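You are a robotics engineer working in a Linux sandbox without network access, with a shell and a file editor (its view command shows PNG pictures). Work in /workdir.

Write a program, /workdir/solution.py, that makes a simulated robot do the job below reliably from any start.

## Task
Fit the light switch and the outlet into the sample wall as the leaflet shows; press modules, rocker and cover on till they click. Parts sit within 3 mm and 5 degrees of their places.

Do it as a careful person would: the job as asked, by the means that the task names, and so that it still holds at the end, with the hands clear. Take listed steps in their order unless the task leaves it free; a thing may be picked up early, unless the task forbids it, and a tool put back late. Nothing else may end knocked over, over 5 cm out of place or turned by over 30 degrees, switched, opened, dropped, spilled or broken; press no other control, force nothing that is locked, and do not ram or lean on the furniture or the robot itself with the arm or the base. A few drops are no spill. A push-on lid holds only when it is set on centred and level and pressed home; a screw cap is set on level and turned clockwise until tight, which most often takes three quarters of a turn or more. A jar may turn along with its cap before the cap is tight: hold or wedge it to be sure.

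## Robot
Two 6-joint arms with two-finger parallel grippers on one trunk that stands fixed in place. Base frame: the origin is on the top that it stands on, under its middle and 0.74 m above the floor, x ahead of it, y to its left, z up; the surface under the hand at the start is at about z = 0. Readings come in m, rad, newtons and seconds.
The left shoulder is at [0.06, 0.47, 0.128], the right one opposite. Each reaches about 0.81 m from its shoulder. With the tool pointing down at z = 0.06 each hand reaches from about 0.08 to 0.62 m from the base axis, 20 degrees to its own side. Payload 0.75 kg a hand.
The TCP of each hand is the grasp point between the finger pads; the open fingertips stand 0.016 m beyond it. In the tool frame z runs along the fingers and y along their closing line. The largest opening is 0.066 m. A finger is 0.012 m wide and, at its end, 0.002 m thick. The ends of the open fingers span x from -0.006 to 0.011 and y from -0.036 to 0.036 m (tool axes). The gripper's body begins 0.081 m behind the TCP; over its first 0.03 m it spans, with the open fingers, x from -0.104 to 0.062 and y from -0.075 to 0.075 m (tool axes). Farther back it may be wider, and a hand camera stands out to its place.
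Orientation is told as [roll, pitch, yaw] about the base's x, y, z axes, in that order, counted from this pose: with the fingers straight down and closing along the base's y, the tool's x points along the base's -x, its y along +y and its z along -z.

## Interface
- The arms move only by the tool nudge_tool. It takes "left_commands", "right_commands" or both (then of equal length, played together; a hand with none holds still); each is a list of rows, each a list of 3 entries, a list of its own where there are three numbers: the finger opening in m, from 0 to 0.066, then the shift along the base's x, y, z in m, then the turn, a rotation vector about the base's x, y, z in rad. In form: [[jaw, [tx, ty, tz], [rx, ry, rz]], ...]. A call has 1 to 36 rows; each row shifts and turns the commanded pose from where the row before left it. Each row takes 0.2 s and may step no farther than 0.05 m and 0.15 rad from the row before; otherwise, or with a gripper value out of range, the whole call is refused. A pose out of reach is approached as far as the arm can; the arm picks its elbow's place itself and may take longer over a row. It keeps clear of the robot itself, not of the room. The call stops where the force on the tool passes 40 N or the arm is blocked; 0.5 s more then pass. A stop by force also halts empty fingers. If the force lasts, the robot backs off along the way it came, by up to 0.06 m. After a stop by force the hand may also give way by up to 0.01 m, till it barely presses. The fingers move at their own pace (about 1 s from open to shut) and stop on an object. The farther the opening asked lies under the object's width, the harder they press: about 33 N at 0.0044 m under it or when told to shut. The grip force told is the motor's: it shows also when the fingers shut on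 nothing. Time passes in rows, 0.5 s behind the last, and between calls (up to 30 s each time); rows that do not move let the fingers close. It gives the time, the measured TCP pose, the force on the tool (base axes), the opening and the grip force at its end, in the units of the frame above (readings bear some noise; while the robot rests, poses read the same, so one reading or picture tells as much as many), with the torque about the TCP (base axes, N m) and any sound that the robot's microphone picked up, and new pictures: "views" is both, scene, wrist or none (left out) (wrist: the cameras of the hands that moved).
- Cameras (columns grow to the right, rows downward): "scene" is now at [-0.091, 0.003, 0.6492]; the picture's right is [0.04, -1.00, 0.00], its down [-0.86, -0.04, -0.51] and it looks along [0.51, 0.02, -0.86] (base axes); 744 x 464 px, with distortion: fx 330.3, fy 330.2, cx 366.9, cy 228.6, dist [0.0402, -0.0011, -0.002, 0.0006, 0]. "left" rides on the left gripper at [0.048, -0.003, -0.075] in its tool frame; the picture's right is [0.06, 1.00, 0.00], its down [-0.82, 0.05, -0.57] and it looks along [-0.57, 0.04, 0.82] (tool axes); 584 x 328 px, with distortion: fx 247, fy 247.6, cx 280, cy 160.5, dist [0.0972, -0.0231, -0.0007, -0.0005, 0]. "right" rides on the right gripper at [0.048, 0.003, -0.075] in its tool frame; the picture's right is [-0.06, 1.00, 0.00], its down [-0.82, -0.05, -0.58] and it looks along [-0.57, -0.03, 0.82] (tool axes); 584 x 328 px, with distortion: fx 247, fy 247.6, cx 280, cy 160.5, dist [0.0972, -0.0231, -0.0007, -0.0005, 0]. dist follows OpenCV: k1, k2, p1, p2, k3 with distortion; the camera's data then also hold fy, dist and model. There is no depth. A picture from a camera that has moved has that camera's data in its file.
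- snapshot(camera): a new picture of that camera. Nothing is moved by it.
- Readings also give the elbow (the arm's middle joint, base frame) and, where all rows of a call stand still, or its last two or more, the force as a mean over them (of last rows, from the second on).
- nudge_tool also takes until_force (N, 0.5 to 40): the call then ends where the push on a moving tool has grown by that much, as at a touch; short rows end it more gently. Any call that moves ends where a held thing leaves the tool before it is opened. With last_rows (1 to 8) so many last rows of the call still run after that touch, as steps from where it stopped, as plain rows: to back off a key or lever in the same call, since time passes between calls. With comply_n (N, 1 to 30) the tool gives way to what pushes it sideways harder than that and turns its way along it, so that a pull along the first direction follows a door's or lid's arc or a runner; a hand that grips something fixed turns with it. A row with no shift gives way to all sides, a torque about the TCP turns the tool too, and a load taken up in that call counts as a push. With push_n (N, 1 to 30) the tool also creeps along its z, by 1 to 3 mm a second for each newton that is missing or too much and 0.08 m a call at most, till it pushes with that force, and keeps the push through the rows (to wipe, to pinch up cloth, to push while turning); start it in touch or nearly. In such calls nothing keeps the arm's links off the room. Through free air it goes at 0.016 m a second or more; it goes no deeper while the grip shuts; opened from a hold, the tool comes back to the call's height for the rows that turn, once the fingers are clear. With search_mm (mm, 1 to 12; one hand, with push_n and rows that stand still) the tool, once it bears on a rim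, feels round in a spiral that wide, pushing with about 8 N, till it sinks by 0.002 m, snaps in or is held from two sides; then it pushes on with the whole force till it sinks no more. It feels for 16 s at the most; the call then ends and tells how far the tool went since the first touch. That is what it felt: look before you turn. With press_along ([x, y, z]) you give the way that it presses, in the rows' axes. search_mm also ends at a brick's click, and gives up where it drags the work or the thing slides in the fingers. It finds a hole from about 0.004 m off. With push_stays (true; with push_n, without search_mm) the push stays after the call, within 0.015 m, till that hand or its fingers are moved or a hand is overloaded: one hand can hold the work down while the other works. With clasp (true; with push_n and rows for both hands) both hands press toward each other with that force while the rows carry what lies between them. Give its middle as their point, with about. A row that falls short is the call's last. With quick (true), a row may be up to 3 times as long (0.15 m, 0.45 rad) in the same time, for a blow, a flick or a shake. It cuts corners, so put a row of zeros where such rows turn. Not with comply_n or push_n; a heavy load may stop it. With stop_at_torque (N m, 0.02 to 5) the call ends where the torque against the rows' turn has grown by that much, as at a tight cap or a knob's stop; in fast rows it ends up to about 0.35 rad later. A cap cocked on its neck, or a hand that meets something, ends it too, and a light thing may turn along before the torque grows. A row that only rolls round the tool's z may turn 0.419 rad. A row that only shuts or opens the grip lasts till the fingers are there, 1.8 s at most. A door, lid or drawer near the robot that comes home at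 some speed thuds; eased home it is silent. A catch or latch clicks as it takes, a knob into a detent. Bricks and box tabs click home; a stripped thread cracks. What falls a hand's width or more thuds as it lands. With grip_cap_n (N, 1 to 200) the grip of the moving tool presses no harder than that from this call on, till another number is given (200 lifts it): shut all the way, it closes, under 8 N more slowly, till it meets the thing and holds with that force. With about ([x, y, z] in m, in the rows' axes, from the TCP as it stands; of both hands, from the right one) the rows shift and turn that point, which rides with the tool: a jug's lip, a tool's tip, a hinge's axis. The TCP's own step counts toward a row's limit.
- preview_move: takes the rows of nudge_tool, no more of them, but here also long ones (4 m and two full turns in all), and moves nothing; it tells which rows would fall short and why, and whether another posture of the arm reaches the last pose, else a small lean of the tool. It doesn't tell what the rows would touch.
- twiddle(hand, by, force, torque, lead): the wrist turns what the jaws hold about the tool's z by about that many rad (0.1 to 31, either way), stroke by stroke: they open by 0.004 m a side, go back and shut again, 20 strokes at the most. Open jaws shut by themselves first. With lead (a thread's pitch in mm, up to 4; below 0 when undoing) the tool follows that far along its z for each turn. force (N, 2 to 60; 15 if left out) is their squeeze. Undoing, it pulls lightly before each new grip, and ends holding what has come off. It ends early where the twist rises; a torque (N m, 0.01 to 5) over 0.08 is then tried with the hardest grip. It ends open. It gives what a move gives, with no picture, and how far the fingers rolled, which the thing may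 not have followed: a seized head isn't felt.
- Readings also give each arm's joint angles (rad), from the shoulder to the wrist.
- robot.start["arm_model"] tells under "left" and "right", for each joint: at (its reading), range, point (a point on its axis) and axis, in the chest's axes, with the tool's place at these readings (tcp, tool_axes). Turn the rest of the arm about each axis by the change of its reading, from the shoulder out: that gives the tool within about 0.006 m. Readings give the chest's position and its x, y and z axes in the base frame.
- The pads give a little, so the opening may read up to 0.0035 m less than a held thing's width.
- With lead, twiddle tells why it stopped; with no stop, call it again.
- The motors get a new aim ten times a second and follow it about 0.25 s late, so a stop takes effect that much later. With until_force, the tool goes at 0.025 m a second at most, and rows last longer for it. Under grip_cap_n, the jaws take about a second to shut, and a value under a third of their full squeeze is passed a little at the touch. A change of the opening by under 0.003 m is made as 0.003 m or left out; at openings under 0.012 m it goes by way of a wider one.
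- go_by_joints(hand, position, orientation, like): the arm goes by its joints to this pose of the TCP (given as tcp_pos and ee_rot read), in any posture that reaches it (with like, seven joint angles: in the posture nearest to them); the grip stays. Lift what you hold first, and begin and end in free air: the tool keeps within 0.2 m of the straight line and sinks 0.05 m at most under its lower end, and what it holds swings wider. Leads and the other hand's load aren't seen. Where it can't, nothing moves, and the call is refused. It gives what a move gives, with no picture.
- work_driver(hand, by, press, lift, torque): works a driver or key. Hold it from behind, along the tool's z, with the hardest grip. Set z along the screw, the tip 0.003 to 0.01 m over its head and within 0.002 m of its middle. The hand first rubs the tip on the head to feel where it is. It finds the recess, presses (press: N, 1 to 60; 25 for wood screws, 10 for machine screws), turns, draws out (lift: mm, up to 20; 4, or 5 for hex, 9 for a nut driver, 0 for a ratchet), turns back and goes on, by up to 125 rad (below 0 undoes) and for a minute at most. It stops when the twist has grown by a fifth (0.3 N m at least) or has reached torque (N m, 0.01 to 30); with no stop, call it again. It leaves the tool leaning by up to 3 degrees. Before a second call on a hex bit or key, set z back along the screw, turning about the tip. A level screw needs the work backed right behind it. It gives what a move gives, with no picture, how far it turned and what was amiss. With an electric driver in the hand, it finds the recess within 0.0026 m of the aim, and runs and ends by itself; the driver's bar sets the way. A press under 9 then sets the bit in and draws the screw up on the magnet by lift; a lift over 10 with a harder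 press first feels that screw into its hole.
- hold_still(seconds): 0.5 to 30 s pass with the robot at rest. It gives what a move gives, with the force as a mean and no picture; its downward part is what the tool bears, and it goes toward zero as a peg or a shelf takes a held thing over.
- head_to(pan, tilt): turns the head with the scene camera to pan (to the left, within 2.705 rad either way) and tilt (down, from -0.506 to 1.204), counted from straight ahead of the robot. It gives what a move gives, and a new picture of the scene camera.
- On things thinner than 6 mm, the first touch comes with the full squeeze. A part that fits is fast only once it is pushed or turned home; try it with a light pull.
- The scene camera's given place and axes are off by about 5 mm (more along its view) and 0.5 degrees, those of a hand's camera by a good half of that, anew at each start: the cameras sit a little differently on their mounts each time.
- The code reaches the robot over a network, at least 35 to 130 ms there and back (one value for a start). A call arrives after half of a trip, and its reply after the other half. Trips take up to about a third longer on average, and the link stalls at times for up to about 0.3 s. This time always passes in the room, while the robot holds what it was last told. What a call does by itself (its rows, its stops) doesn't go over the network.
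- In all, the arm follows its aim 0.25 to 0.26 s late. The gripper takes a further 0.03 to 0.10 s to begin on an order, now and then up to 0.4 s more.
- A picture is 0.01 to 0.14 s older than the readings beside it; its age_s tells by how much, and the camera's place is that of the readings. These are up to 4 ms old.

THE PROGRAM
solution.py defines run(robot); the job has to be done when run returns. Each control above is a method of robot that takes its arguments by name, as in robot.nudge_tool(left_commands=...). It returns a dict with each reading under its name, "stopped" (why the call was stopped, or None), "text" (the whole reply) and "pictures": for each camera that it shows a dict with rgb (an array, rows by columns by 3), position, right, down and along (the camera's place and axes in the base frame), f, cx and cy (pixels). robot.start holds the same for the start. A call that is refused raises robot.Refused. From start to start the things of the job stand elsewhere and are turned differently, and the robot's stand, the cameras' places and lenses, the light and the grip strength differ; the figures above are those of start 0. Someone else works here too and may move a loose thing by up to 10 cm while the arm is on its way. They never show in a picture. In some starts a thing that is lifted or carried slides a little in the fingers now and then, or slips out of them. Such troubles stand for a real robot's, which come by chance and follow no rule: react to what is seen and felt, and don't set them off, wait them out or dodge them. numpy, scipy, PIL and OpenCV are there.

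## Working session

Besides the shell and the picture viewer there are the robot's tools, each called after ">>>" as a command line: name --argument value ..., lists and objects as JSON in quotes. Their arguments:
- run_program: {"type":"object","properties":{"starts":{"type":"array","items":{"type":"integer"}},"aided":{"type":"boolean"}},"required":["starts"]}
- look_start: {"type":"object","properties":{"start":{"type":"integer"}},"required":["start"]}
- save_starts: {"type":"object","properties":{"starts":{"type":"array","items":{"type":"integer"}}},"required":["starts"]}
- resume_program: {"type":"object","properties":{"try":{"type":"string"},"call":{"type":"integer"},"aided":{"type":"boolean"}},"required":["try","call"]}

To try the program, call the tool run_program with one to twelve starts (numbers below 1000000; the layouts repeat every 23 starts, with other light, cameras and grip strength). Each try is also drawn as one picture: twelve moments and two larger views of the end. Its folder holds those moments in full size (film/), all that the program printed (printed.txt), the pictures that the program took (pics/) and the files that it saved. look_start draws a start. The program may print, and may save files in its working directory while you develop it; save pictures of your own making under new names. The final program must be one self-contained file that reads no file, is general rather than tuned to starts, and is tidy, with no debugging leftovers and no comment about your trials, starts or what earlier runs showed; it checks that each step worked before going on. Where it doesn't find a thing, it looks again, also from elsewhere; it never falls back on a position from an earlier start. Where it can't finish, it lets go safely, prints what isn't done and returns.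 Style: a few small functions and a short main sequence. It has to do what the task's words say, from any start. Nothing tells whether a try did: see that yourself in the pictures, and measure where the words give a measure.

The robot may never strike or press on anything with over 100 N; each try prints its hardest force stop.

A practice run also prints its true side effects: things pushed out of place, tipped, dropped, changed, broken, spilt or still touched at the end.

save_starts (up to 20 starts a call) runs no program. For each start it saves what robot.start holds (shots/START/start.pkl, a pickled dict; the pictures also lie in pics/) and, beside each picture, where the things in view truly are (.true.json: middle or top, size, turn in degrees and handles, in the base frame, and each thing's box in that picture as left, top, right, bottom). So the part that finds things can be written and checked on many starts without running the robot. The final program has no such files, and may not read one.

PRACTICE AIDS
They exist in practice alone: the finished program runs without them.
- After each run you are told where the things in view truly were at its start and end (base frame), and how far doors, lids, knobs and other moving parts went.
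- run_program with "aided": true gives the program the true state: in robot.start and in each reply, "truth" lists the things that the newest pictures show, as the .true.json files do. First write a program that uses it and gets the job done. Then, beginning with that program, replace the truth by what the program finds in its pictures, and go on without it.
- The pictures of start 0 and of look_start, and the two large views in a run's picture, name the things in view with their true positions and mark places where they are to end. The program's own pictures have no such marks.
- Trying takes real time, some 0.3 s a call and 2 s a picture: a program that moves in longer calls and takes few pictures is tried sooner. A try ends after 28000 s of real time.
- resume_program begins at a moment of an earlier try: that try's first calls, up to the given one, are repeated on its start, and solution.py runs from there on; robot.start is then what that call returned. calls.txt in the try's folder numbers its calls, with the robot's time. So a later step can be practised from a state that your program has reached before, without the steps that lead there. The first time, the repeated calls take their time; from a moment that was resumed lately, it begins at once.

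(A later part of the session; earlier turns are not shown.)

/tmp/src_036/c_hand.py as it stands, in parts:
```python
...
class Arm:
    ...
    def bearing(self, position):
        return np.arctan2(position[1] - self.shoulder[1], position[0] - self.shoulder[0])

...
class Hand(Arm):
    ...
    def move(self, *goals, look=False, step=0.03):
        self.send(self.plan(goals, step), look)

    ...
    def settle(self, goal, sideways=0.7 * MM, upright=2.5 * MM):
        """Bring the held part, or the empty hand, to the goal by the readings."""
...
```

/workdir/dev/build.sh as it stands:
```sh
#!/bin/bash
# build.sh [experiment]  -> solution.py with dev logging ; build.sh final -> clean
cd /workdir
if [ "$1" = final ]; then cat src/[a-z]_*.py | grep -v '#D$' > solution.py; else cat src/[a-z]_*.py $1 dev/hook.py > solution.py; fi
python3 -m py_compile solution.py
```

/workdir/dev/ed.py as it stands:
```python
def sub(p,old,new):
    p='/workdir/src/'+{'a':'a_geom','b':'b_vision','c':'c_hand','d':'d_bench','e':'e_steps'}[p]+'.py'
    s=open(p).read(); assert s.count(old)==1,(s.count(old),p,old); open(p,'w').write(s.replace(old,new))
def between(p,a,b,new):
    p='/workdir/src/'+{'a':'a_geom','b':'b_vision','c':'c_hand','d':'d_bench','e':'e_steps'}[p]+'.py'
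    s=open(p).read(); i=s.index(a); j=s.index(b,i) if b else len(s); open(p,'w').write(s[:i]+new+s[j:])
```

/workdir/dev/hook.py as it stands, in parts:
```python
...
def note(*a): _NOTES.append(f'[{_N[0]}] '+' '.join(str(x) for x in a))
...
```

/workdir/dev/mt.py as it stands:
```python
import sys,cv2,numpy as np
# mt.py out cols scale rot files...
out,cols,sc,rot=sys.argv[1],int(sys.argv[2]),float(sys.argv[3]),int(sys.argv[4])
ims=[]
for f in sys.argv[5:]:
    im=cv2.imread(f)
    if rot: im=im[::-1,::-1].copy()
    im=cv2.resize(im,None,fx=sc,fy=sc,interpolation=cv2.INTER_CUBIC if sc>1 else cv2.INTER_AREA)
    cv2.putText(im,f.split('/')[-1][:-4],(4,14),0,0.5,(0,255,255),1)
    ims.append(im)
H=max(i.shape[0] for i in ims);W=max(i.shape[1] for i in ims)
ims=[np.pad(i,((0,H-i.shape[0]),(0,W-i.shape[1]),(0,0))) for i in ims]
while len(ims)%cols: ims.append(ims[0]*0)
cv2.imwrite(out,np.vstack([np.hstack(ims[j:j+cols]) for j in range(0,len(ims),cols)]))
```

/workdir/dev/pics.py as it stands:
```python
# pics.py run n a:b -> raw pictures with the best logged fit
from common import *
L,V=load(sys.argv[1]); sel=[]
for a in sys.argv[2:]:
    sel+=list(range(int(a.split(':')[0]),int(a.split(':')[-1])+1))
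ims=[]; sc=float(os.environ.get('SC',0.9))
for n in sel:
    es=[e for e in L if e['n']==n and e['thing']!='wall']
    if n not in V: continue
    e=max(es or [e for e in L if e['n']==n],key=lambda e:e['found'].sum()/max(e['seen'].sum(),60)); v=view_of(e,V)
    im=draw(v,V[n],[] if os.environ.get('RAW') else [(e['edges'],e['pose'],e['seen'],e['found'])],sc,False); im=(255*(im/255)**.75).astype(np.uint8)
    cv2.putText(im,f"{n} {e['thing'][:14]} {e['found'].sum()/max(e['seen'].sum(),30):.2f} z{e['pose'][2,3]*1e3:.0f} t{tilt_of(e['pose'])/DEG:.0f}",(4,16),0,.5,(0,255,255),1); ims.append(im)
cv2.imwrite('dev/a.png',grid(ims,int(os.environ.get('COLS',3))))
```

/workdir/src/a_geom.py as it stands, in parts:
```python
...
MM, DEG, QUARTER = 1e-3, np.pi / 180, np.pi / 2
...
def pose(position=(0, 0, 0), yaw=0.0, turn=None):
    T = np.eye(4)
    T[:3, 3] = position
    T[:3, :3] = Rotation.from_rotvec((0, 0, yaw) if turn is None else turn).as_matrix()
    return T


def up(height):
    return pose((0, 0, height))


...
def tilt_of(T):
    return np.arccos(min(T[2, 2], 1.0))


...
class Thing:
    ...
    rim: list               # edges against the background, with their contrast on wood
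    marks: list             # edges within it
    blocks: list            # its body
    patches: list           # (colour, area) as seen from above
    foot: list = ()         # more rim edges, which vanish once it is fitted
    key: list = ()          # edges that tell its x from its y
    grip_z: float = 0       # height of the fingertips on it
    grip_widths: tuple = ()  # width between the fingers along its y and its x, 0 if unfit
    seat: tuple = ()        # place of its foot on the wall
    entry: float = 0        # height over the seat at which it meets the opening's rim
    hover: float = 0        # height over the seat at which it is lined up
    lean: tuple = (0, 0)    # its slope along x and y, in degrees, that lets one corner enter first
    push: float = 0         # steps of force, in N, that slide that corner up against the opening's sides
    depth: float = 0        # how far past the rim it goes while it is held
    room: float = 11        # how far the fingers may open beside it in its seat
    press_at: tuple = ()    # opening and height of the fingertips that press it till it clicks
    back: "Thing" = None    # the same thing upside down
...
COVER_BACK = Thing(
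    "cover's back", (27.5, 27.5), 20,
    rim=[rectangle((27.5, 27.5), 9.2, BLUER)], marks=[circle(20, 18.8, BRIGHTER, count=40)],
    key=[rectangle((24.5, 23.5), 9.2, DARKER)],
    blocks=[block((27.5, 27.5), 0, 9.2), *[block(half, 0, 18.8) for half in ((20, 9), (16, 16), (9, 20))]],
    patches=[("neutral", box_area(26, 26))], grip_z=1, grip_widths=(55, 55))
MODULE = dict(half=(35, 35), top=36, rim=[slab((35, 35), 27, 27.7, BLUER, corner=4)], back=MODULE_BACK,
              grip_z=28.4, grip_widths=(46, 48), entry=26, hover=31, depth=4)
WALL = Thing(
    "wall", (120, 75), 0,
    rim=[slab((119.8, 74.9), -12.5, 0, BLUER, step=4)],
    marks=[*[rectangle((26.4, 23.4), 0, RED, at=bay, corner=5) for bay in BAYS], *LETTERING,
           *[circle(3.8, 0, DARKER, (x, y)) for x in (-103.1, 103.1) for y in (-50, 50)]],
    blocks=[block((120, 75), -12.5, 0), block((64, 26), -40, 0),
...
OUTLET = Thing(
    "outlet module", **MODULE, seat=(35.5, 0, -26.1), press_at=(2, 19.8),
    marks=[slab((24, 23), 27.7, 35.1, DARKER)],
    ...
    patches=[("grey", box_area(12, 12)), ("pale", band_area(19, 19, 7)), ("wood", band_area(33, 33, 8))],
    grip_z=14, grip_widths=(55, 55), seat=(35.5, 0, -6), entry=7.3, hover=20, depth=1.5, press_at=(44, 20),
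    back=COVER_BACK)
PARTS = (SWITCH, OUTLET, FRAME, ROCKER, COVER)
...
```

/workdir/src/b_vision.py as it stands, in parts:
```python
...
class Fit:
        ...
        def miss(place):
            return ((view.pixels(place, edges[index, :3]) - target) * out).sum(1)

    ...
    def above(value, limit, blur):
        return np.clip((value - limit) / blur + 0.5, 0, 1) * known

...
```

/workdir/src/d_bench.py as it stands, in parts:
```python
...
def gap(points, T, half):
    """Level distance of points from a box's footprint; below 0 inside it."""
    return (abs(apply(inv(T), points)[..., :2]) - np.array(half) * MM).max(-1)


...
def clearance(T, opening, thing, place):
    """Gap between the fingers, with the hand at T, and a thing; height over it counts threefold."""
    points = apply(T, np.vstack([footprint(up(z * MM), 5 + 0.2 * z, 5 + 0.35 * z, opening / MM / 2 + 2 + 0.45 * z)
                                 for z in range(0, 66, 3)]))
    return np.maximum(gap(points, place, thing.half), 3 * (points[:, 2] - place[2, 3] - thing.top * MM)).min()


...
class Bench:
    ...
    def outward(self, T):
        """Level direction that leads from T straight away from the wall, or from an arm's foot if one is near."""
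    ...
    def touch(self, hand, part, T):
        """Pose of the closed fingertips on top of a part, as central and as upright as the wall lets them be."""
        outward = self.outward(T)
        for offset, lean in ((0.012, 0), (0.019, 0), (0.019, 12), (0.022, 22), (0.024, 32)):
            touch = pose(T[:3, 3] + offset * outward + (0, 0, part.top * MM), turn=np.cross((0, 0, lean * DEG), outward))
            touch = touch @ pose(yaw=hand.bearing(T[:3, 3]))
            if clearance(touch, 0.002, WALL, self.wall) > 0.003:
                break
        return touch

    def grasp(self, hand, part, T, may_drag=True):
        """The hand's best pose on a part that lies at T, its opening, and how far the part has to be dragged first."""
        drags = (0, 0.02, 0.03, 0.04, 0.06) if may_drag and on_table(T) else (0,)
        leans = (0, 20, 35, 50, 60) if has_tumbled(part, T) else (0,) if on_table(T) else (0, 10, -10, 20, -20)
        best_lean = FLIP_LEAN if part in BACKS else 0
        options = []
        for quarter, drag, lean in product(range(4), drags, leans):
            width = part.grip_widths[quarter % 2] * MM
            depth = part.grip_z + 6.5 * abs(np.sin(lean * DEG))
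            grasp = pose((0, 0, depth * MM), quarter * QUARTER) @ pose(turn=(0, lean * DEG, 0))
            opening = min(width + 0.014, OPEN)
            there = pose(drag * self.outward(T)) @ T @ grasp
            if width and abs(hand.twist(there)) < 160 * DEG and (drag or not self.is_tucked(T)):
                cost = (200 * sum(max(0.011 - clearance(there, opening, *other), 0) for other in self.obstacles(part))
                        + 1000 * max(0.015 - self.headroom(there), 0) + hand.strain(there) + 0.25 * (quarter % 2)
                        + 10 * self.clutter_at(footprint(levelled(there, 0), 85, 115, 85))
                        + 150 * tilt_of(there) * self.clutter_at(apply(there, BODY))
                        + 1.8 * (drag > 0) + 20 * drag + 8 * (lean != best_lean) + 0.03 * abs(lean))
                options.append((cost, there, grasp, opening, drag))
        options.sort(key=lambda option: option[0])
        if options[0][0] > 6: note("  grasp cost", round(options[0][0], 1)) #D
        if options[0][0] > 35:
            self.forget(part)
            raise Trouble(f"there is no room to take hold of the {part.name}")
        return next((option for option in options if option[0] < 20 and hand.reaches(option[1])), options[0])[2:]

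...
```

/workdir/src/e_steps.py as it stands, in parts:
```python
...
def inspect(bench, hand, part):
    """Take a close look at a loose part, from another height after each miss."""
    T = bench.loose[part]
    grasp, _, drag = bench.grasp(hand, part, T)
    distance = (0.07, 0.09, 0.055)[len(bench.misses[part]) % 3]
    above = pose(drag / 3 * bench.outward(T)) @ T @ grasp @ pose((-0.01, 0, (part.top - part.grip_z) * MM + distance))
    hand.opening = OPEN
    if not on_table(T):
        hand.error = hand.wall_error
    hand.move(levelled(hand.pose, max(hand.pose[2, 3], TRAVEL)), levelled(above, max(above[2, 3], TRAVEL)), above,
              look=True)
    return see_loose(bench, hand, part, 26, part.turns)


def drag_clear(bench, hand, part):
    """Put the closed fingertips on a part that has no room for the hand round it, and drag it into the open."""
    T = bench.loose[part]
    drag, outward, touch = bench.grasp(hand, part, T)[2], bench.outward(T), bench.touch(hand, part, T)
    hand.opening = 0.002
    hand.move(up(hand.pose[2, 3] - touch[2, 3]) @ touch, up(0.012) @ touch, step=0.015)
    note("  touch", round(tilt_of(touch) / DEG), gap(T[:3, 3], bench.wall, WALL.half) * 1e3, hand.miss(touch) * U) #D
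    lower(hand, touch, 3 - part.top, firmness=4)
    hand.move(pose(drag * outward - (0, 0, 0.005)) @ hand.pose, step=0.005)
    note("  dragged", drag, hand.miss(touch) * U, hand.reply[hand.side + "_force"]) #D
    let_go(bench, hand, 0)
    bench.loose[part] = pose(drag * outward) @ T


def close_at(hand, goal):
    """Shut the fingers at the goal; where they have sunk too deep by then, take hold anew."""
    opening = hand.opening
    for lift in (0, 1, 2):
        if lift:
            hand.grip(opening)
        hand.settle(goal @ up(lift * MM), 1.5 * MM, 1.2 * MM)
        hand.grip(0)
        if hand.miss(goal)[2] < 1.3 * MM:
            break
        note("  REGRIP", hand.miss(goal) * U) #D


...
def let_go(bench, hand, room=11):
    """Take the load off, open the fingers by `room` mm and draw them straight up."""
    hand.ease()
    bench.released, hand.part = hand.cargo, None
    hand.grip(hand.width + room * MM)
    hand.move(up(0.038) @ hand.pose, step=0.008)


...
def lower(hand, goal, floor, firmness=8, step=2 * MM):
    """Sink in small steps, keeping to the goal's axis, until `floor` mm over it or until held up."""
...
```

>>> run_program --starts '[38,5,14]'

```text
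start 38: the program ran to its end; ended at 1208 s after 612 calls; force stops 0; side effects: none; picture: runs/038_start38/film.png
truly, at the start (base frame, m): double frame middle [0.273, 0.478, 0.005], turned -21.0 degrees; switch module middle [0.419, 0.459, 0.018], turned 163.0 degrees; outlet module middle [0.259, -0.182, 0.018], turned 87.0 degrees; switch rocker middle [0.345, -0.082, 0.005], turned -118.0 degrees; outlet cover middle [0.137, -0.15, 0.01], turned -74.0 degrees; switch and outlet leaflet middle [0.557, 0.126, 0.133], turned -94.0 degrees
truly, at the end (base frame, m): double frame middle [0.3, 0.15, 0.059], turned 90.0 degrees; outlet module middle [0.3, 0.114, 0.044], turned -90.0 degrees; switch rocker middle [0.3, 0.186, 0.062], turned 90.0 degrees; new cartridge middle [0.25, -0.44, 0.032], turned -90.0 degrees; mixer tap leaflet middle [0.559, -0.65, 0.133], turned -90.0 degrees
Trouble: the switch module is not where it was seen
Trouble: stopped in row 6 (left hand): the held thing left the tool; the commanded pose is now the measured one
Trouble: the cover is not where it was seen
Trouble: the cover is not where it was seen
Trouble: the cover is not where it was seen
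Trouble: the cover is not in sight
Trouble: the cover is not in sight

start 5: the program ran to its end; ended at 889 s after 562 calls; force stops 0; side effects: none; picture: runs/038_start5/film.png
truly, at the start (base frame, m): double frame middle [0.287, 0.42, 0.005], turned -1.0 degrees; switch module middle [0.167, 0.042, 0.018], turned 84.0 degrees; outlet module middle [0.39, -0.223, 0.018], turned -123.0 degrees; switch rocker middle [0.101, -0.135, 0.005], turned -98.0 degrees; outlet cover middle [0.266, -0.222, 0.01], turned 87.0 degrees; switch and outlet leaflet middle [0.532, 0.136, 0.133], turned -101.0 degrees; new cartridge middle [0.25, -0.49, 0.032], turned -90.0 degrees
truly, at the end (base frame, m): double frame middle [0.3, 0.1, 0.059], turned 90.0 degrees; outlet module middle [0.3, 0.064, 0.044], turned 90.0 degrees; switch rocker middle [0.3, 0.136, 0.062], turned 91.0 degrees; outlet cover middle [0.234, 0.094, 0.01], turned -161.0 degrees; new cartridge middle [0.25, -0.49, 0.032], turned -90.0 degrees; switch and outlet leaflet middle [0.532, 0.136, 0.133], turned -101.0 degrees; mixer tap leaflet middle [0.559, -0.7, 0.133], turned -90.0 degrees
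Trouble: the cover is not where it was seen
Trouble: the cover is not where it was seen
Trouble: the cover is not where it was seen
Trouble: the cover is not where it was seen
Trouble: the cover is not where it was seen

start 14: the program ran to its end; ended at 810 s after 525 calls; force stops 0; side effects: none; picture: runs/038_start14/film.png
truly, at the start (base frame, m): double frame middle [0.153, 0.237, 0.005], turned -88.0 degrees; switch module middle [0.347, 0.149, 0.018], turned -114.0 degrees; outlet module middle [0.203, -0.244, 0.018], turned 34.0 degrees; switch rocker middle [0.116, -0.031, 0.005], turned 80.0 degrees; outlet cover middle [0.372, -0.371, 0.01], turned 61.0 degrees; switch and outlet leaflet middle [0.567, 0.004, 0.133], turned -90.0 degrees
truly, at the end (base frame, m): double frame middle [0.3, -0.05, 0.059], turned 90.0 degrees; outlet module middle [0.3, -0.086, 0.044], turned -90.0 degrees; switch rocker middle [0.3, -0.014, 0.062], turned -89.0 degrees; outlet cover middle [0.243, -0.054, 0.01], turned 3.0 degrees; new cartridge middle [0.25, -0.64, 0.032], turned -90.0 degrees
Trouble: the frame is not where it was seen
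Trouble: the rocker is not where it was seen
Trouble: the cover is not where it was seen
Trouble: the cover is not where it was seen
Trouble: the cover is not where it was seen
Trouble: the cover is not where it was seen
Trouble: the cover is not where it was seen
```

```bash
cd /workdir && for s in 38 5 14; do echo == $s; grep -A7 "TUCKED" runs/038_start$s/notes.txt | grep -v "lower\|settle" | cut -c1-150; done; awk '/TUCKED cover/{p=1} p' runs/038_start38/notes.txt | grep -v "wall\|tour" | cut -c1-130 | head -50
```

```text
== 38
[31] TUCKED outlet module -1 -3 20
[32] spot outlet module 0.97 0.69 [227.5 162.5]
[32] spot frame 1.37 0.93 [275. 485.]
[32] spot rocker 1.5 0.76 [347.5 -80. ]
[32] spot cover 1.5 0.73 [ 140.  -147.5]
[32] fetch outlet module left [0.4  0.47] 290.2
[33]   see outlet module [(0.46, 0.0), (0.95, 1.0)] [ 0.58 -3.66  0.44 -0.77  0.19 93.56]
[33]   touch 0 -0.209334654153584 [ -0.64  -1.52 -10.94  -0.05  -0.9   -0.2 ]
--
[45] TUCKED frame -1 -2 25
[46] spot frame 1.0 0.85 [230. 155.]
[46] spot rocker 1.5 0.76 [347.5 -80. ]
[46] spot cover 1.5 0.74 [ 140.  -147.5]
[46] fetch frame left [0.4  0.44] 429.3
[47]   see frame [(1.0, 1.0)] [ 0.31 -2.61 -0.33 -0.09  0.03  0.25]
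[47]   touch 22 -2.434870587896834 [-0.27 -2.55 -8.81 -1.66 -0.03  0.03]
--
[62] TUCKED rocker -1 4 30
[63] spot rocker 0.95 0.66 [232.5 137.5]
[63] spot cover 1.5 0.73 [ 140.  -147.5]
[63] fetch rocker left [0.41 0.41] 622.1
[64]   see rocker [(0.8, 0.0), (0.8, 0.0)] [ 3.01 -0.27 -0.86  0.22 -0.06  6.01]
[64]   touch 22 -7.627875868409031 [-0.43 -1.85 -8.14 -1.52 -0.16  0.06]
--
[80] TUCKED cover 1 1 20
[81] spot cover 0.5 0.39 [532.5 -47.5]
[82] spot cover 0.48 0.32 [525.  -47.5]
[83] spot cover 0.52 0.32 [535. -50.]
[89] spot cover 0.98 0.95 [380. 165.]
[89] fetch cover left [0.48 0.47] 842.7
[90]   see cover [(0.96, 0.9), (0.79, 0.0)] [-0.66 -3.49 -0.91  0.11  0.28  1.3 ]
[90]   touch 12 1.4716584862456554 [ 1.59 -0.22 -6.08 -1.17 -1.26  0.45]
== 5
[19] TUCKED outlet module -1 -2 19
[20] spot outlet module 0.96 0.77 [235. 130.]
[20] spot frame 1.44 0.99 [297.5 420. ]
[20] spot rocker 1.5 0.57 [ 112.5 -132.5]
[20] spot cover 1.5 0.79 [ 280.  -222.5]
[20] fetch outlet module left [0.43 0.52] 167.9
[21]   see outlet module [(0.8, 0.97), (0.63, 0.0)] [ 0.68 -3.45  0.51 -0.17 -0.86  1.53]
[21]   touch 0 0.29549918308978407 [  0.85  -2.82 -12.84  -0.5   -1.29  -0.31]
--
[32] TUCKED frame -1 7 24
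[33] spot frame 0.98 0.67 [250.   97.5]
[33] spot rocker 1.5 0.57 [ 112.5 -132.5]
[33] spot cover 1.5 0.79 [ 280.  -222.5]
[33] fetch frame left [0.45 0.48] 317.9
[34]   see frame [(0.91, 0.91)] [-3.33 -2.91  0.61 -0.45 -0.21  1.74]
[34]   touch 32 -10.659239544266299 [  1.69  -2.29 -10.28  -0.43  -0.97   0.26]
--
[49] TUCKED rocker -1 -4 27
[50] spot rocker 1.0 0.48 [217.5  72.5]
[50] spot cover 1.5 0.79 [ 280.  -222.5]
[50] fetch rocker left [0.46 0.45] 506.6
[51]   see rocker [(0.8, 0.0), (1.0, 0.0)] [ 6.94  1.1   0.61 -0.09 -0.08 89.98]
[51]   touch 12 11.603341443661972 [-1.76 -2.37 -7.9  -1.55  0.39  0.35]
--
[67] TUCKED cover -1 -5 23
[68] spot cover 1.0 0.8 [230. 105.]
[68] fetch cover left [0.44 0.51] 708.1
[69]   see cover [(1.0, 0.0), (1.0, 0.0)] [ 5.72  0.37 -0.42 -0.03 -0.17 -1.88]
[69]   touch 12 0.2777390293074583 [ 1.22  0.29 -8.47 -1.39  0.07  0.61]
[69]   dragged 0.03 [12.73 -0.2   0.1  -2.29  1.74 -1.37] [9.4, -2.5, 12.8]
== 14
[15] TUCKED outlet module -1 5 20
[16] spot outlet module 0.91 0.81 [227.5 -50. ]
[16] spot frame 1.47 0.94 [150. 230.]
[16] spot rocker 1.5 0.62 [115. -35.]
[16] spot cover 1.44 0.85 [ 375. -375.]
[16] fetch outlet module right [0.49 0.49] 140.3
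[17]   see outlet module [(0.73, 1.0), (0.72, 0.04)] [ 3.77  1.62 -0.01 -0.14 -0.11  0.63]
[17]   touch 12 -6.315148089030262 [ -0.78   1.37 -10.8    0.27  -1.24  -0.03]
--
[42] TUCKED rocker -1 -1 24
[43] spot rocker 1.0 0.55 [220. -40.]
[43] spot cover 1.44 0.84 [ 375. -375.]
[43] fetch rocker right [0.49 0.54] 410.8
[44]   see rocker [(1.0, 1.0), (0.67, 0.0)] [ 4.99  4.14  0.38 -0.06 -0.16  0.55]
[44]   touch 22 -0.19148161185846002 [  0.84   1.1  -10.5    0.4   -1.54   0.2 ]
--
[62] TUCKED cover -1 1 23
[63] spot cover 0.99 0.75 [225. -65.]
[63] fetch cover right [0.48 0.49] 631.8
[64]   see cover [(1.0, 0.0), (1.0, 0.0)] [ 2.6   1.89  0.44  0.3  -0.11  6.52]
[64]   touch 22 -2.45783831543013 [ 2.    0.94 -7.    1.51 -0.13 -0.39]
[80] TUCKED cover 1 1 20
[81] spot cover 0.5 0.39 [532.5 -47.5]
[82] spot cover 0.48 0.32 [525.  -47.5]
[83] spot cover 0.52 0.32 [535. -50.]
[89] spot cover 0.98 0.95 [380. 165.]
[89] fetch cover left [0.48 0.47] 842.7
[90]   see cover [(0.96, 0.9), (0.79, 0.0)] [-0.66 -3.49 -0.91  0.11  0.28  1.3 ]
[90]   touch 12 1.4716584862456554 [ 1.59 -0.22 -6.08 -1.17 -1.26  0.45]
[90]     lower [ 0.28 -0.42  0.43 -1.25 -1.19  0.29] [2.0, -1.6, 5.7] 0
[90]     lower [-1.29 -0.99  1.42 -1.22 -1.24  0.05] [-1.6, 1.5, 10.6] 7
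[90]     lower [-1.94 -1.17  1.71 -1.26 -1.37 -0.24] [-3.1, 3.4, 11.4] 8
[90]     lower [-3.56 -1.75  2.61 -1.03 -1.54 -0.8 ] [0.5, 1.4, 12.3] 10
[90]     lower [-3.59 -1.78  3.1  -0.42 -1.95 -0.13] [2.6, 0.3, 13.5] 13
[90]     lower [-3.09 -1.7   3.53 -0.01 -2.75 -0.03] [0.5, 3.0, 15.9] 13
[90]   dragged 0.03 [-30.32  -2.56  17.71  -0.57  -3.48   0.03] [-9.4, 6.6, -0.1]
[91]   see cover [(0.35, 0.5), (0.28, 0.0)] [-21.86   0.45  -0.16   0.05  -0.4    0.6 ]
[91] Trouble: the cover is not where it was seen
[92] spot cover 0.46 0.39 [530.  -47.5]
[93] spot cover 0.44 0.33 [525.  -47.5]
[94] spot cover 0.48 0.35 [535. -50.]
[95] spot cover 0.82 0.96 [375. 165.]
[95] fetch cover left [0.48 0.47] 910.2
[96]   see cover [(0.96, 0.7), (0.77, 0.0)] [-4.2  -3.15 -0.8   0.03 -0.43 -3.98]
[96]   touch 22 -7.066144416040684 [ 1.92 -0.3  -6.6  -1.04 -1.05  0.79]
[96]     lower [ 0.96 -1.71  1.1  -1.47 -1.55  0.23] [-2.7, 2.1, 4.9] -7
[96]     lower [-1.73 -2.53  4.92 -1.45 -1.44 -0.27] [-3.1, 4.3, 8.0] 2
[96]     lower [-1.39 -2.68  5.25 -1.35 -1.97 -0.51] [-0.1, 3.9, 13.0] 8
[96]     lower [-0.92 -1.98  5.54 -0.65 -2.35 -0.17] [-1.8, 3.9, 15.0] 11
[96]   dragged 0.04 [-37.82  -0.91  19.06  -0.97  -3.33   0.17] [-12.1, 7.4, 1.7]
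[97]   see cover [(0.35, 0.5), (0.28, 0.15)] [-26.41  -2.09  -0.33   0.02  -0.09  -0.07]
[97] Trouble: the cover is not where it was seen
[98] spot cover 0.45 0.41 [530.  -47.5]
[99] spot cover 0.45 0.34 [525.  -47.5]
[100] spot cover 0.48 0.34 [535. -50.]
[101] spot cover 0.54 0.95 [372.5 160. ]
[101] fetch cover left [0.48 0.47] 965.8
[102]   see cover [(0.97, 0.8), (0.76, 0.0)] [-6.16 -0.31 -0.46  0.02 -0.32 -9.9 ]
[102]   touch 22 -11.529477068124002 [ 1.82 -2.52 -7.45 -1.4  -1.03  0.8 ]
[102]     lower [ 2.24 -2.69  0.16 -1.87 -1.47  0.49] [-3.3, 1.7, 4.3] -6
[102]     lower [-1.96 -3.14  4.91 -1.89 -1.19 -0.49] [-4.7, 5.3, 7.1] -1
[102]     lower [-2.31 -3.18  5.67 -1.45 -1.69 -0.97] [-3.3, 5.0, 12.9] 9
[102]     lower [-2.   -2.65  5.93 -0.71 -2.2  -0.72] [3.3, 1.5, 16.3] 11
[102]   dragged 0.04 [-40.43  -1.41  19.01  -0.95  -2.95  -0.75] [-11.3, 7.5, 1.3]
[103]   see cover [(0.3, 0.26), (0.32, 0.65)] [-22.01  -0.57  -0.56  -0.21  -0.21  87.79]
[103] Trouble: the cover is not where it was seen
[104] spot cover 0.46 0.42 [532.5 -47.5]
[105] spot cover 0.45 0.35 [525.  -47.5]
[106] spot cover 0.47 0.32 [535. -50.]
[114] spot cover 0.42 0.29 [530.  -47.5]
[115] spot cover 0.47 0.32 [522.5 -50. ]
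```

```bash
cd /workdir && for s in 38 5 14; do echo == $s; grep -h "touch\|dragged\|TUCKED\|Trouble" runs/038_start$s/notes.txt | cut -c1-130; done; awk '/TUCKED cover/{p=1} p' runs/038_start5/notes.txt | grep -v "wall\|tour" | cut -c1-130 | head -14; SC=0.8 python3 dev/pics.py 038_start38 90:91 96; cp dev/a.png dev/b.png;  SC=0.8 python3 dev/pics.py 038_start5 69:70 72; python3 dev/mt.py dev/c.png 1 1 0 dev/b.png dev/a.png
```

```text
== 38
[7] Trouble: the switch module is not where it was seen
[22] Trouble: stopped in row 6 (left hand): the held thing left the tool; the commanded pose is now the measured one
[31] TUCKED outlet module -1 -3 20
[33]   touch 0 -0.209334654153584 [ -0.64  -1.52 -10.94  -0.05  -0.9   -0.2 ]
[33]   dragged 0.03 [20.89  3.11  0.31  0.44 -0.31  0.17] [6.6, -4.9, 8.1]
[45] TUCKED frame -1 -2 25
[47]   touch 22 -2.434870587896834 [-0.27 -2.55 -8.81 -1.66 -0.03  0.03]
[47]   dragged 0.03 [19.5   3.99 -4.18 -0.87  1.67  0.15] [3.1, -2.7, 18.1]
[62] TUCKED rocker -1 4 30
[64]   touch 22 -7.627875868409031 [-0.43 -1.85 -8.14 -1.52 -0.16  0.06]
[64]   dragged 0.04 [25.79  0.91 -4.98 -1.64  1.48 -0.51] [6.7, -3.2, 14.9]
[80] TUCKED cover 1 1 20
[90]   touch 12 1.4716584862456554 [ 1.59 -0.22 -6.08 -1.17 -1.26  0.45]
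[90]   dragged 0.03 [-30.32  -2.56  17.71  -0.57  -3.48   0.03] [-9.4, 6.6, -0.1]
[91] Trouble: the cover is not where it was seen
[96]   touch 22 -7.066144416040684 [ 1.92 -0.3  -6.6  -1.04 -1.05  0.79]
[96]   dragged 0.04 [-37.82  -0.91  19.06  -0.97  -3.33   0.17] [-12.1, 7.4, 1.7]
[97] Trouble: the cover is not where it was seen
[102]   touch 22 -11.529477068124002 [ 1.82 -2.52 -7.45 -1.4  -1.03  0.8 ]
[102]   dragged 0.04 [-40.43  -1.41  19.01  -0.95  -2.95  -0.75] [-11.3, 7.5, 1.3]
[103] Trouble: the cover is not where it was seen
[116] Trouble: the cover is not in sight
[137] Trouble: the cover is not in sight
== 5
[19] TUCKED outlet module -1 -2 19
[21]   touch 0 0.29549918308978407 [  0.85  -2.82 -12.84  -0.5   -1.29  -0.31]
[21]   dragged 0.03 [21.86  3.59 -0.25  0.24 -0.13 -0.64] [7.3, -6.7, 5.4]
[32] TUCKED frame -1 7 24
[34]   touch 32 -10.659239544266299 [  1.69  -2.29 -10.28  -0.43  -0.97   0.26]
[34]   dragged 0.04 [33.88  4.24 -5.74  1.01  0.35  0.08] [2.8, -3.6, 6.4]
[49] TUCKED rocker -1 -4 27
[51]   touch 12 11.603341443661972 [-1.76 -2.37 -7.9  -1.55  0.39  0.35]
[51]   dragged 0.02 [ 1.48 -2.17 -1.72 -1.42  1.41 -1.05] [7.7, -3.5, 17.4]
[67] TUCKED cover -1 -5 23
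[69]   touch 12 0.2777390293074583 [ 1.22  0.29 -8.47 -1.39  0.07  0.61]
[69]   dragged 0.03 [12.73 -0.2   0.1  -2.29  1.74 -1.37] [9.4, -2.5, 12.8]
[70] Trouble: the cover is not where it was seen
[72]   touch 12 3.443340016113336 [ 1.89 -3.69 -8.95 -0.57 -0.75 -0.24]
[72]   dragged 0.04 [40.57 -2.85  7.7  -0.84 -0.11  0.39] [2.3, -4.9, -0.1]
[73] Trouble: the cover is not where it was seen
[75]   touch 12 1.9722924599302334 [ 3.37 -2.47 -9.53 -0.83 -0.32  0.25]
[75]   dragged 0.04 [43.28 -1.07  9.09 -1.24  1.06  0.53] [1.0, -4.6, -0.2]
[76] Trouble: the cover is not where it was seen
[78]   touch 22 -5.4337802269614075 [  0.58  -2.11 -10.26  -1.53   0.26   0.34]
[78]   dragged 0.06 [66.81  1.43  9.07 -2.42  1.44  1.29] [0.7, -1.8, 1.5]
[79] Trouble: the cover is not where it was seen
[81]   touch 22 -10.317352253907188 [ 1.09 -2.42 -7.96 -1.43  0.07  0.7 ]
[81]   dragged 0.06 [65.91  1.93  7.43 -1.68  1.08  0.93] [1.6, -1.1, 3.7]
[82] Trouble: the cover is not where it was seen
== 14
[15] TUCKED outlet module -1 5 20
[17]   touch 12 -6.315148089030262 [ -0.78   1.37 -10.8    0.27  -1.24  -0.03]
[17]   dragged 0.03 [13.83  0.43 -0.57 -0.32 -0.6   1.1 ] [7.6, 7.5, 10.1]
[18]   touch 0 4.2325393731658805 [-2.9   1.93 -5.41  1.11 -0.02  0.1 ]
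[18]   dragged 0.02 [ 3.08  0.16 16.01  2.03  0.1   0.53] [7.4, 3.5, 18.4]
[26] Trouble: the frame is not where it was seen
[42] TUCKED rocker -1 -1 24
[44]   touch 22 -0.19148161185846002 [  0.84   1.1  -10.5    0.4   -1.54   0.2 ]
[44]   dragged 0.03 [29.03  1.46  5.28  0.39 -1.22 -0.22] [1.2, 3.7, 2.3]
[45] Trouble: the rocker is not where it was seen
[47]   touch 22 -2.8455826784622578 [ 0.67  3.39 -6.77  1.62 -0.06 -0.11]
[47]   dragged 0.03 [24.11  1.33  8.07  1.49  0.96 -0.16] [2.7, 5.5, 4.3]
[48]   touch 12 1.0720923673948475 [ 1.54  3.2  -5.89  1.79 -0.09 -0.64]
[48]   dragged 0.03 [12.82 -0.2  -0.87  0.88  1.75  1.45] [6.7, 6.6, 14.4]
[49]   touch 0 13.410222933854618 [-2.91  4.09 -5.39  1.13  0.01  0.25]
[49]   dragged 0.02 [-0.71  2.82  0.59  0.17 -0.36  1.47] [8.1, 5.7, 14.9]
[62] TUCKED cover -1 1 23
[64]   touch 22 -2.45783831543013 [ 2.    0.94 -7.    1.51 -0.13 -0.39]
[64]   dragged 0.03 [33.7   1.1  13.81  3.35  1.48 -1.19] [1.9, 1.6, 2.4]
[65] Trouble: the cover is not where it was seen
[67]   touch 32 -11.136643418874256 [-1.22  3.41 -6.11  1.41 -0.03  0.03]
[67]   dragged 0.04 [41.35  0.85 12.65  2.41  2.02 -0.43] [0.7, 1.5, 2.5]
[68] Trouble: the cover is not where it was seen
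[70]   touch 32 -16.539254472431335 [  1.97   1.52 -10.47   0.19  -0.77  -0.27]
[70]   dragged 0.06 [58.67 -0.46  7.74  0.87  1.26 -0.31] [0.2, 0.9, 1.7]
[71] Trouble: the cover is not where it was seen
[73]   touch 32 -16.595938455985685 [ -0.93   3.2  -10.69   0.21  -0.88  -0.26]
[73]   dragged 0.06 [62.03 -1.44  9.4   0.15  0.93 -0.17] [1.1, 1.0, 2.8]
[74] Trouble: the cover is not where it was seen
[78] Trouble: the cover is not where it was seen
[67] TUCKED cover -1 -5 23
[68] spot cover 1.0 0.8 [230. 105.]
[68] fetch cover left [0.44 0.51] 708.1
[69]   see cover [(1.0, 0.0), (1.0, 0.0)] [ 5.72  0.37 -0.42 -0.03 -0.17 -1.88]
[69]   touch 12 0.2777390293074583 [ 1.22  0.29 -8.47 -1.39  0.07  0.61]
[69]     lower [ 1.8  -1.53 -2.73 -2.2  -0.13  0.23] [-0.3, 0.1, 8.5] -2
[69]     lower [ 1.64 -1.04 -2.85 -2.22  0.55 -0.06] [-3.4, 8.3, 18.5] 11
[69]   dragged 0.03 [12.73 -0.2   0.1  -2.29  1.74 -1.37] [9.4, -2.5, 12.8]
[70]   see cover [(0.29, 0.5), (0.32, 0.5)] [16.19  0.48  0.23 -0.06 -0.04 84.27]
[70] Trouble: the cover is not where it was seen
[71] spot cover 1.0 0.74 [230. 105.]
[71] fetch cover left [0.44 0.51] 747.2
[72]   see cover [(0.77, 0.0), (0.93, 0.85)] [ 2.56 -1.93  0.93 -0.2   0.28 93.1 ]
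[72]   touch 12 3.443340016113336 [ 1.89 -3.69 -8.95 -0.57 -0.75 -0.24]
```

View /workdir/dev/c.png

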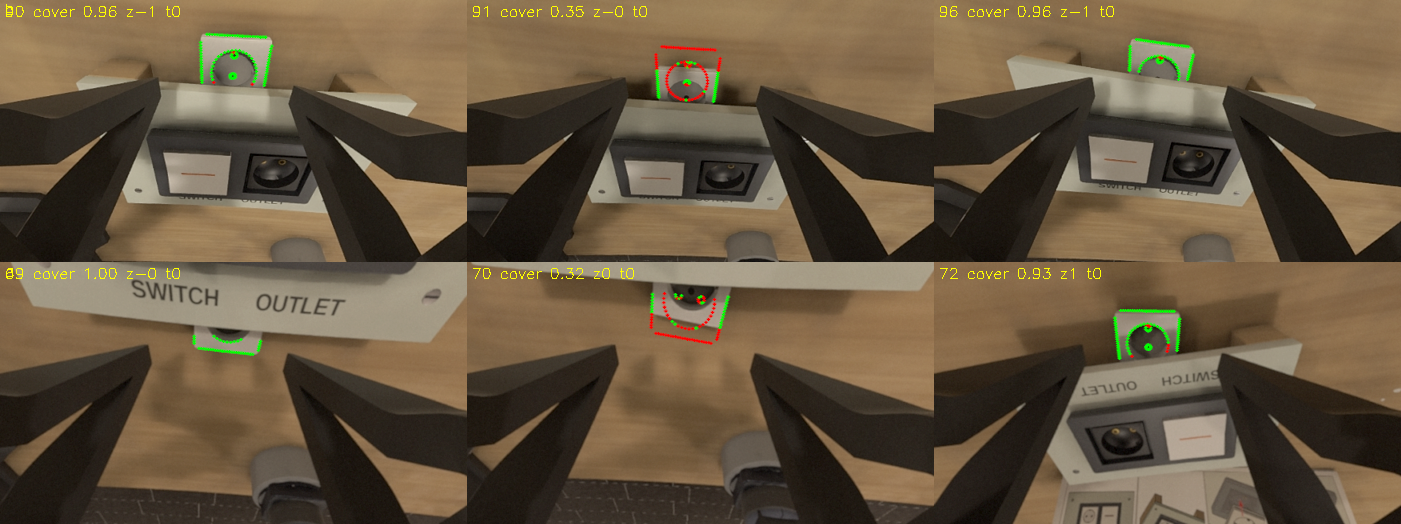

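```bash
cd /workdir/dev && python3 - <<'E'
from ed import *
sub('a','''    seat: tuple = ()  ''','''    drag_at: float = 18     # how far from its middle a fingertip can still drag it
    seat: tuple = ()  ''')
sub('a','''    "outlet module", **MODULE, seat=(35.5, 0, -26.1), press_at=(2, 19.8),''','''    "outlet module", **MODULE, seat=(35.5, 0, -26.1), press_at=(2, 19.8), drag_at=9,''')
sub('a','''press_at=(44, 20),
    back=COVER_BACK)''','''press_at=(44, 20),
    drag_at=10, back=COVER_BACK)''')
between('d','''        outward = self.outward(T)
        for offset, lean''','''    def grasp(''','''        outward = self.outward(T)
        offset = np.clip(0.016 - gap(T[:3, 3], self.wall, WALL.half), 0.009, part.drag_at * MM)
        place, yaw = T[:3, 3] + offset * outward + (0, 0, part.top * MM), hand.bearing(T[:3, 3])
        options = [pose(place, turn=np.cross((0, 0, lean * DEG), outward)) @ pose(yaw=yaw) for lean in (0, 12, 22, 33)]
        return next((touch for touch in options if clearance(touch, 0.002, WALL, self.wall) > 0.002), options[-1])

''')
between('e','''    hand.move(up(hand.pose[2, 3] - touch[2, 3]) @ touch''','''def close_at(''','''    above = touch @ up(0.05)
    hand.move(up(hand.pose[2, 3] - above[2, 3]) @ above, above, touch @ up(0.012), step=0.015)
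    hand.settle(touch @ up(0.008), 1.5 * MM, 4 * MM)
    note("  touch", round(tilt_of(touch) / DEG), round(gap(T[:3, 3], bench.wall, WALL.half) * 1e3), hand.miss(touch) * U) #D
    lower(hand, touch, -6, firmness=3)
    pressed = up(-0.003) @ hand.pose
    hand.move(pressed, pose((drag + 0.005) * outward) @ pressed, step=0.005)
    note("  dragged", drag, hand.miss(touch) * U, hand.reply[hand.side + "_force"]) #D
    bench.loose[part] = pose(-0.6 * hand.miss(touch)[:3] * (1, 1, 0)) @ T
    let_go(bench, hand, 0)


''')
sub('e','(0.07, 0.09, 0.055)','(0.07, 0.09, 0.06)')
E
cd .. && dev/build.sh dev/exp14.py
```

```text
(no output)
```

>>> run_program --starts '[38,5,14,10]'

```text
start 38: the program ran to its end; ended at 785 s after 526 calls; force stops 4, the hardest at 43 N; side effects: none; picture: runs/039_start38/film.png
truly, at the start (base frame, m): double frame middle [0.273, 0.478, 0.005], turned -21.0 degrees; switch module middle [0.419, 0.459, 0.018], turned 163.0 degrees; outlet module middle [0.259, -0.182, 0.018], turned 87.0 degrees; switch rocker middle [0.345, -0.082, 0.005], turned -118.0 degrees; outlet cover middle [0.137, -0.15, 0.01], turned -74.0 degrees; switch and outlet leaflet middle [0.557, 0.126, 0.133], turned -94.0 degrees
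truly, at the end (base frame, m): double frame middle [0.3, 0.15, 0.059], turned 90.0 degrees; outlet module middle [0.3, 0.114, 0.044], turned -90.0 degrees; switch rocker middle [0.3, 0.186, 0.062], turned 90.0 degrees; outlet cover middle [0.238, 0.123, 0.01], turned -8.0 degrees; new cartridge middle [0.25, -0.44, 0.032], turned -90.0 degrees; mixer tap leaflet middle [0.559, -0.65, 0.133], turned -90.0 degrees
Trouble: stopped in row 2 (left hand): the arm was blocked (hand on something outside); the commanded pose is now the measured one
Trouble: stopped in row 2 (left hand): the force on the tool passed its limit at 40 N (the readings are from after the stop); the commanded pose is now the measured one
Trouble: stopped in row 2 (left hand): the force on the tool passed its limit at 43 N (the readings are from after the stop); the commanded pose is now the measured one
Trouble: stopped in row 2 (left hand): the force on the tool passed its limit at 42 N (the readings are from after the stop); the commanded pose is now the measured one
Trouble: stopped in row 2 (left hand): the force on the tool passed its limit at 42 N (the readings are from after the stop); the commanded pose is now the measured one

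start 5: the program ran to its end; ended at 829 s after 553 calls; force stops 0; side effects: none; picture: runs/039_start5/film.png
truly, at the start (base frame, m): double frame middle [0.287, 0.42, 0.005], turned -1.0 degrees; switch module middle [0.167, 0.042, 0.018], turned 84.0 degrees; outlet module middle [0.39, -0.223, 0.018], turned -123.0 degrees; switch rocker middle [0.101, -0.135, 0.005], turned -98.0 degrees; outlet cover middle [0.266, -0.222, 0.01], turned 87.0 degrees; switch and outlet leaflet middle [0.532, 0.136, 0.133], turned -101.0 degrees; new cartridge middle [0.25, -0.49, 0.032], turned -90.0 degrees
truly, at the end (base frame, m): double frame middle [0.3, 0.1, 0.059], turned 90.0 degrees; switch rocker middle [0.3, 0.136, 0.062], turned 91.0 degrees; outlet cover middle [0.3, 0.065, 0.057], turned -90.0 degrees; new cartridge middle [0.25, -0.49, 0.032], turned -90.0 degrees; switch and outlet leaflet middle [0.532, 0.136, 0.133], turned -101.0 degrees; mixer tap leaflet middle [0.559, -0.7, 0.133], turned -90.0 degrees

start 14: the program ran to its end; ended at 614 s after 452 calls; force stops 0; side effects: none; picture: runs/039_start14/film.png
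truly, at the start (base frame, m): double frame middle [0.153, 0.237, 0.005], turned -88.0 degrees; switch module middle [0.347, 0.149, 0.018], turned -114.0 degrees; outlet module middle [0.203, -0.244, 0.018], turned 34.0 degrees; switch rocker middle [0.116, -0.031, 0.005], turned 80.0 degrees; outlet cover middle [0.372, -0.371, 0.01], turned 61.0 degrees; switch and outlet leaflet middle [0.567, 0.004, 0.133], turned -90.0 degrees
truly, at the end (base frame, m): double frame middle [0.3, -0.05, 0.059], turned -90.0 degrees; switch rocker middle [0.3, -0.014, 0.062], turned -89.0 degrees; outlet cover middle [0.3, -0.085, 0.057], turned -90.0 degrees; new cartridge middle [0.25, -0.64, 0.032], turned -90.0 degrees

start 10: the program ran to its end; ended at 823 s after 517 calls; force stops 1, the hardest at 40 N; side effects: none; picture: runs/039_start10/film.png
truly, at the start (base frame, m): double frame middle [0.173, 0.213, 0.005], turned -11.0 degrees; switch module middle [0.362, 0.189, 0.018], turned -26.0 degrees; outlet module middle [0.358, -0.374, 0.018], turned -149.0 degrees; switch rocker middle [0.301, -0.272, 0.005], turned -11.0 degrees; outlet cover middle [0.206, -0.28, 0.01], turned -21.0 degrees; switch and outlet leaflet middle [0.58, -0.146, 0.133], turned -90.0 degrees; new cartridge middle [0.25, -0.64, 0.032], turned -90.0 degrees
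truly, at the end (base frame, m): double frame middle [0.3, -0.05, 0.059], turned -90.0 degrees; outlet module middle [0.3, -0.086, 0.044], turned 90.0 degrees; switch rocker middle [0.3, -0.014, 0.062], turned -89.0 degrees; outlet cover middle [0.243, -0.039, 0.01], turned 0.0 degrees; new cartridge middle [0.25, -0.64, 0.032], turned -90.0 degrees; switch and outlet leaflet middle [0.58, -0.146, 0.133], turned -90.0 degrees
Trouble: the switch module is not where it was seen
Trouble: stopped in row 1 (right hand): the force on the tool passed its limit at 40 N (the readings are from after the stop); the commanded pose is now the measured one
Trouble: the cover is not where it was seen
Trouble: the cover is not where it was seen
Trouble: the cover is not in sight
Trouble: the cover is not where it was seen
```

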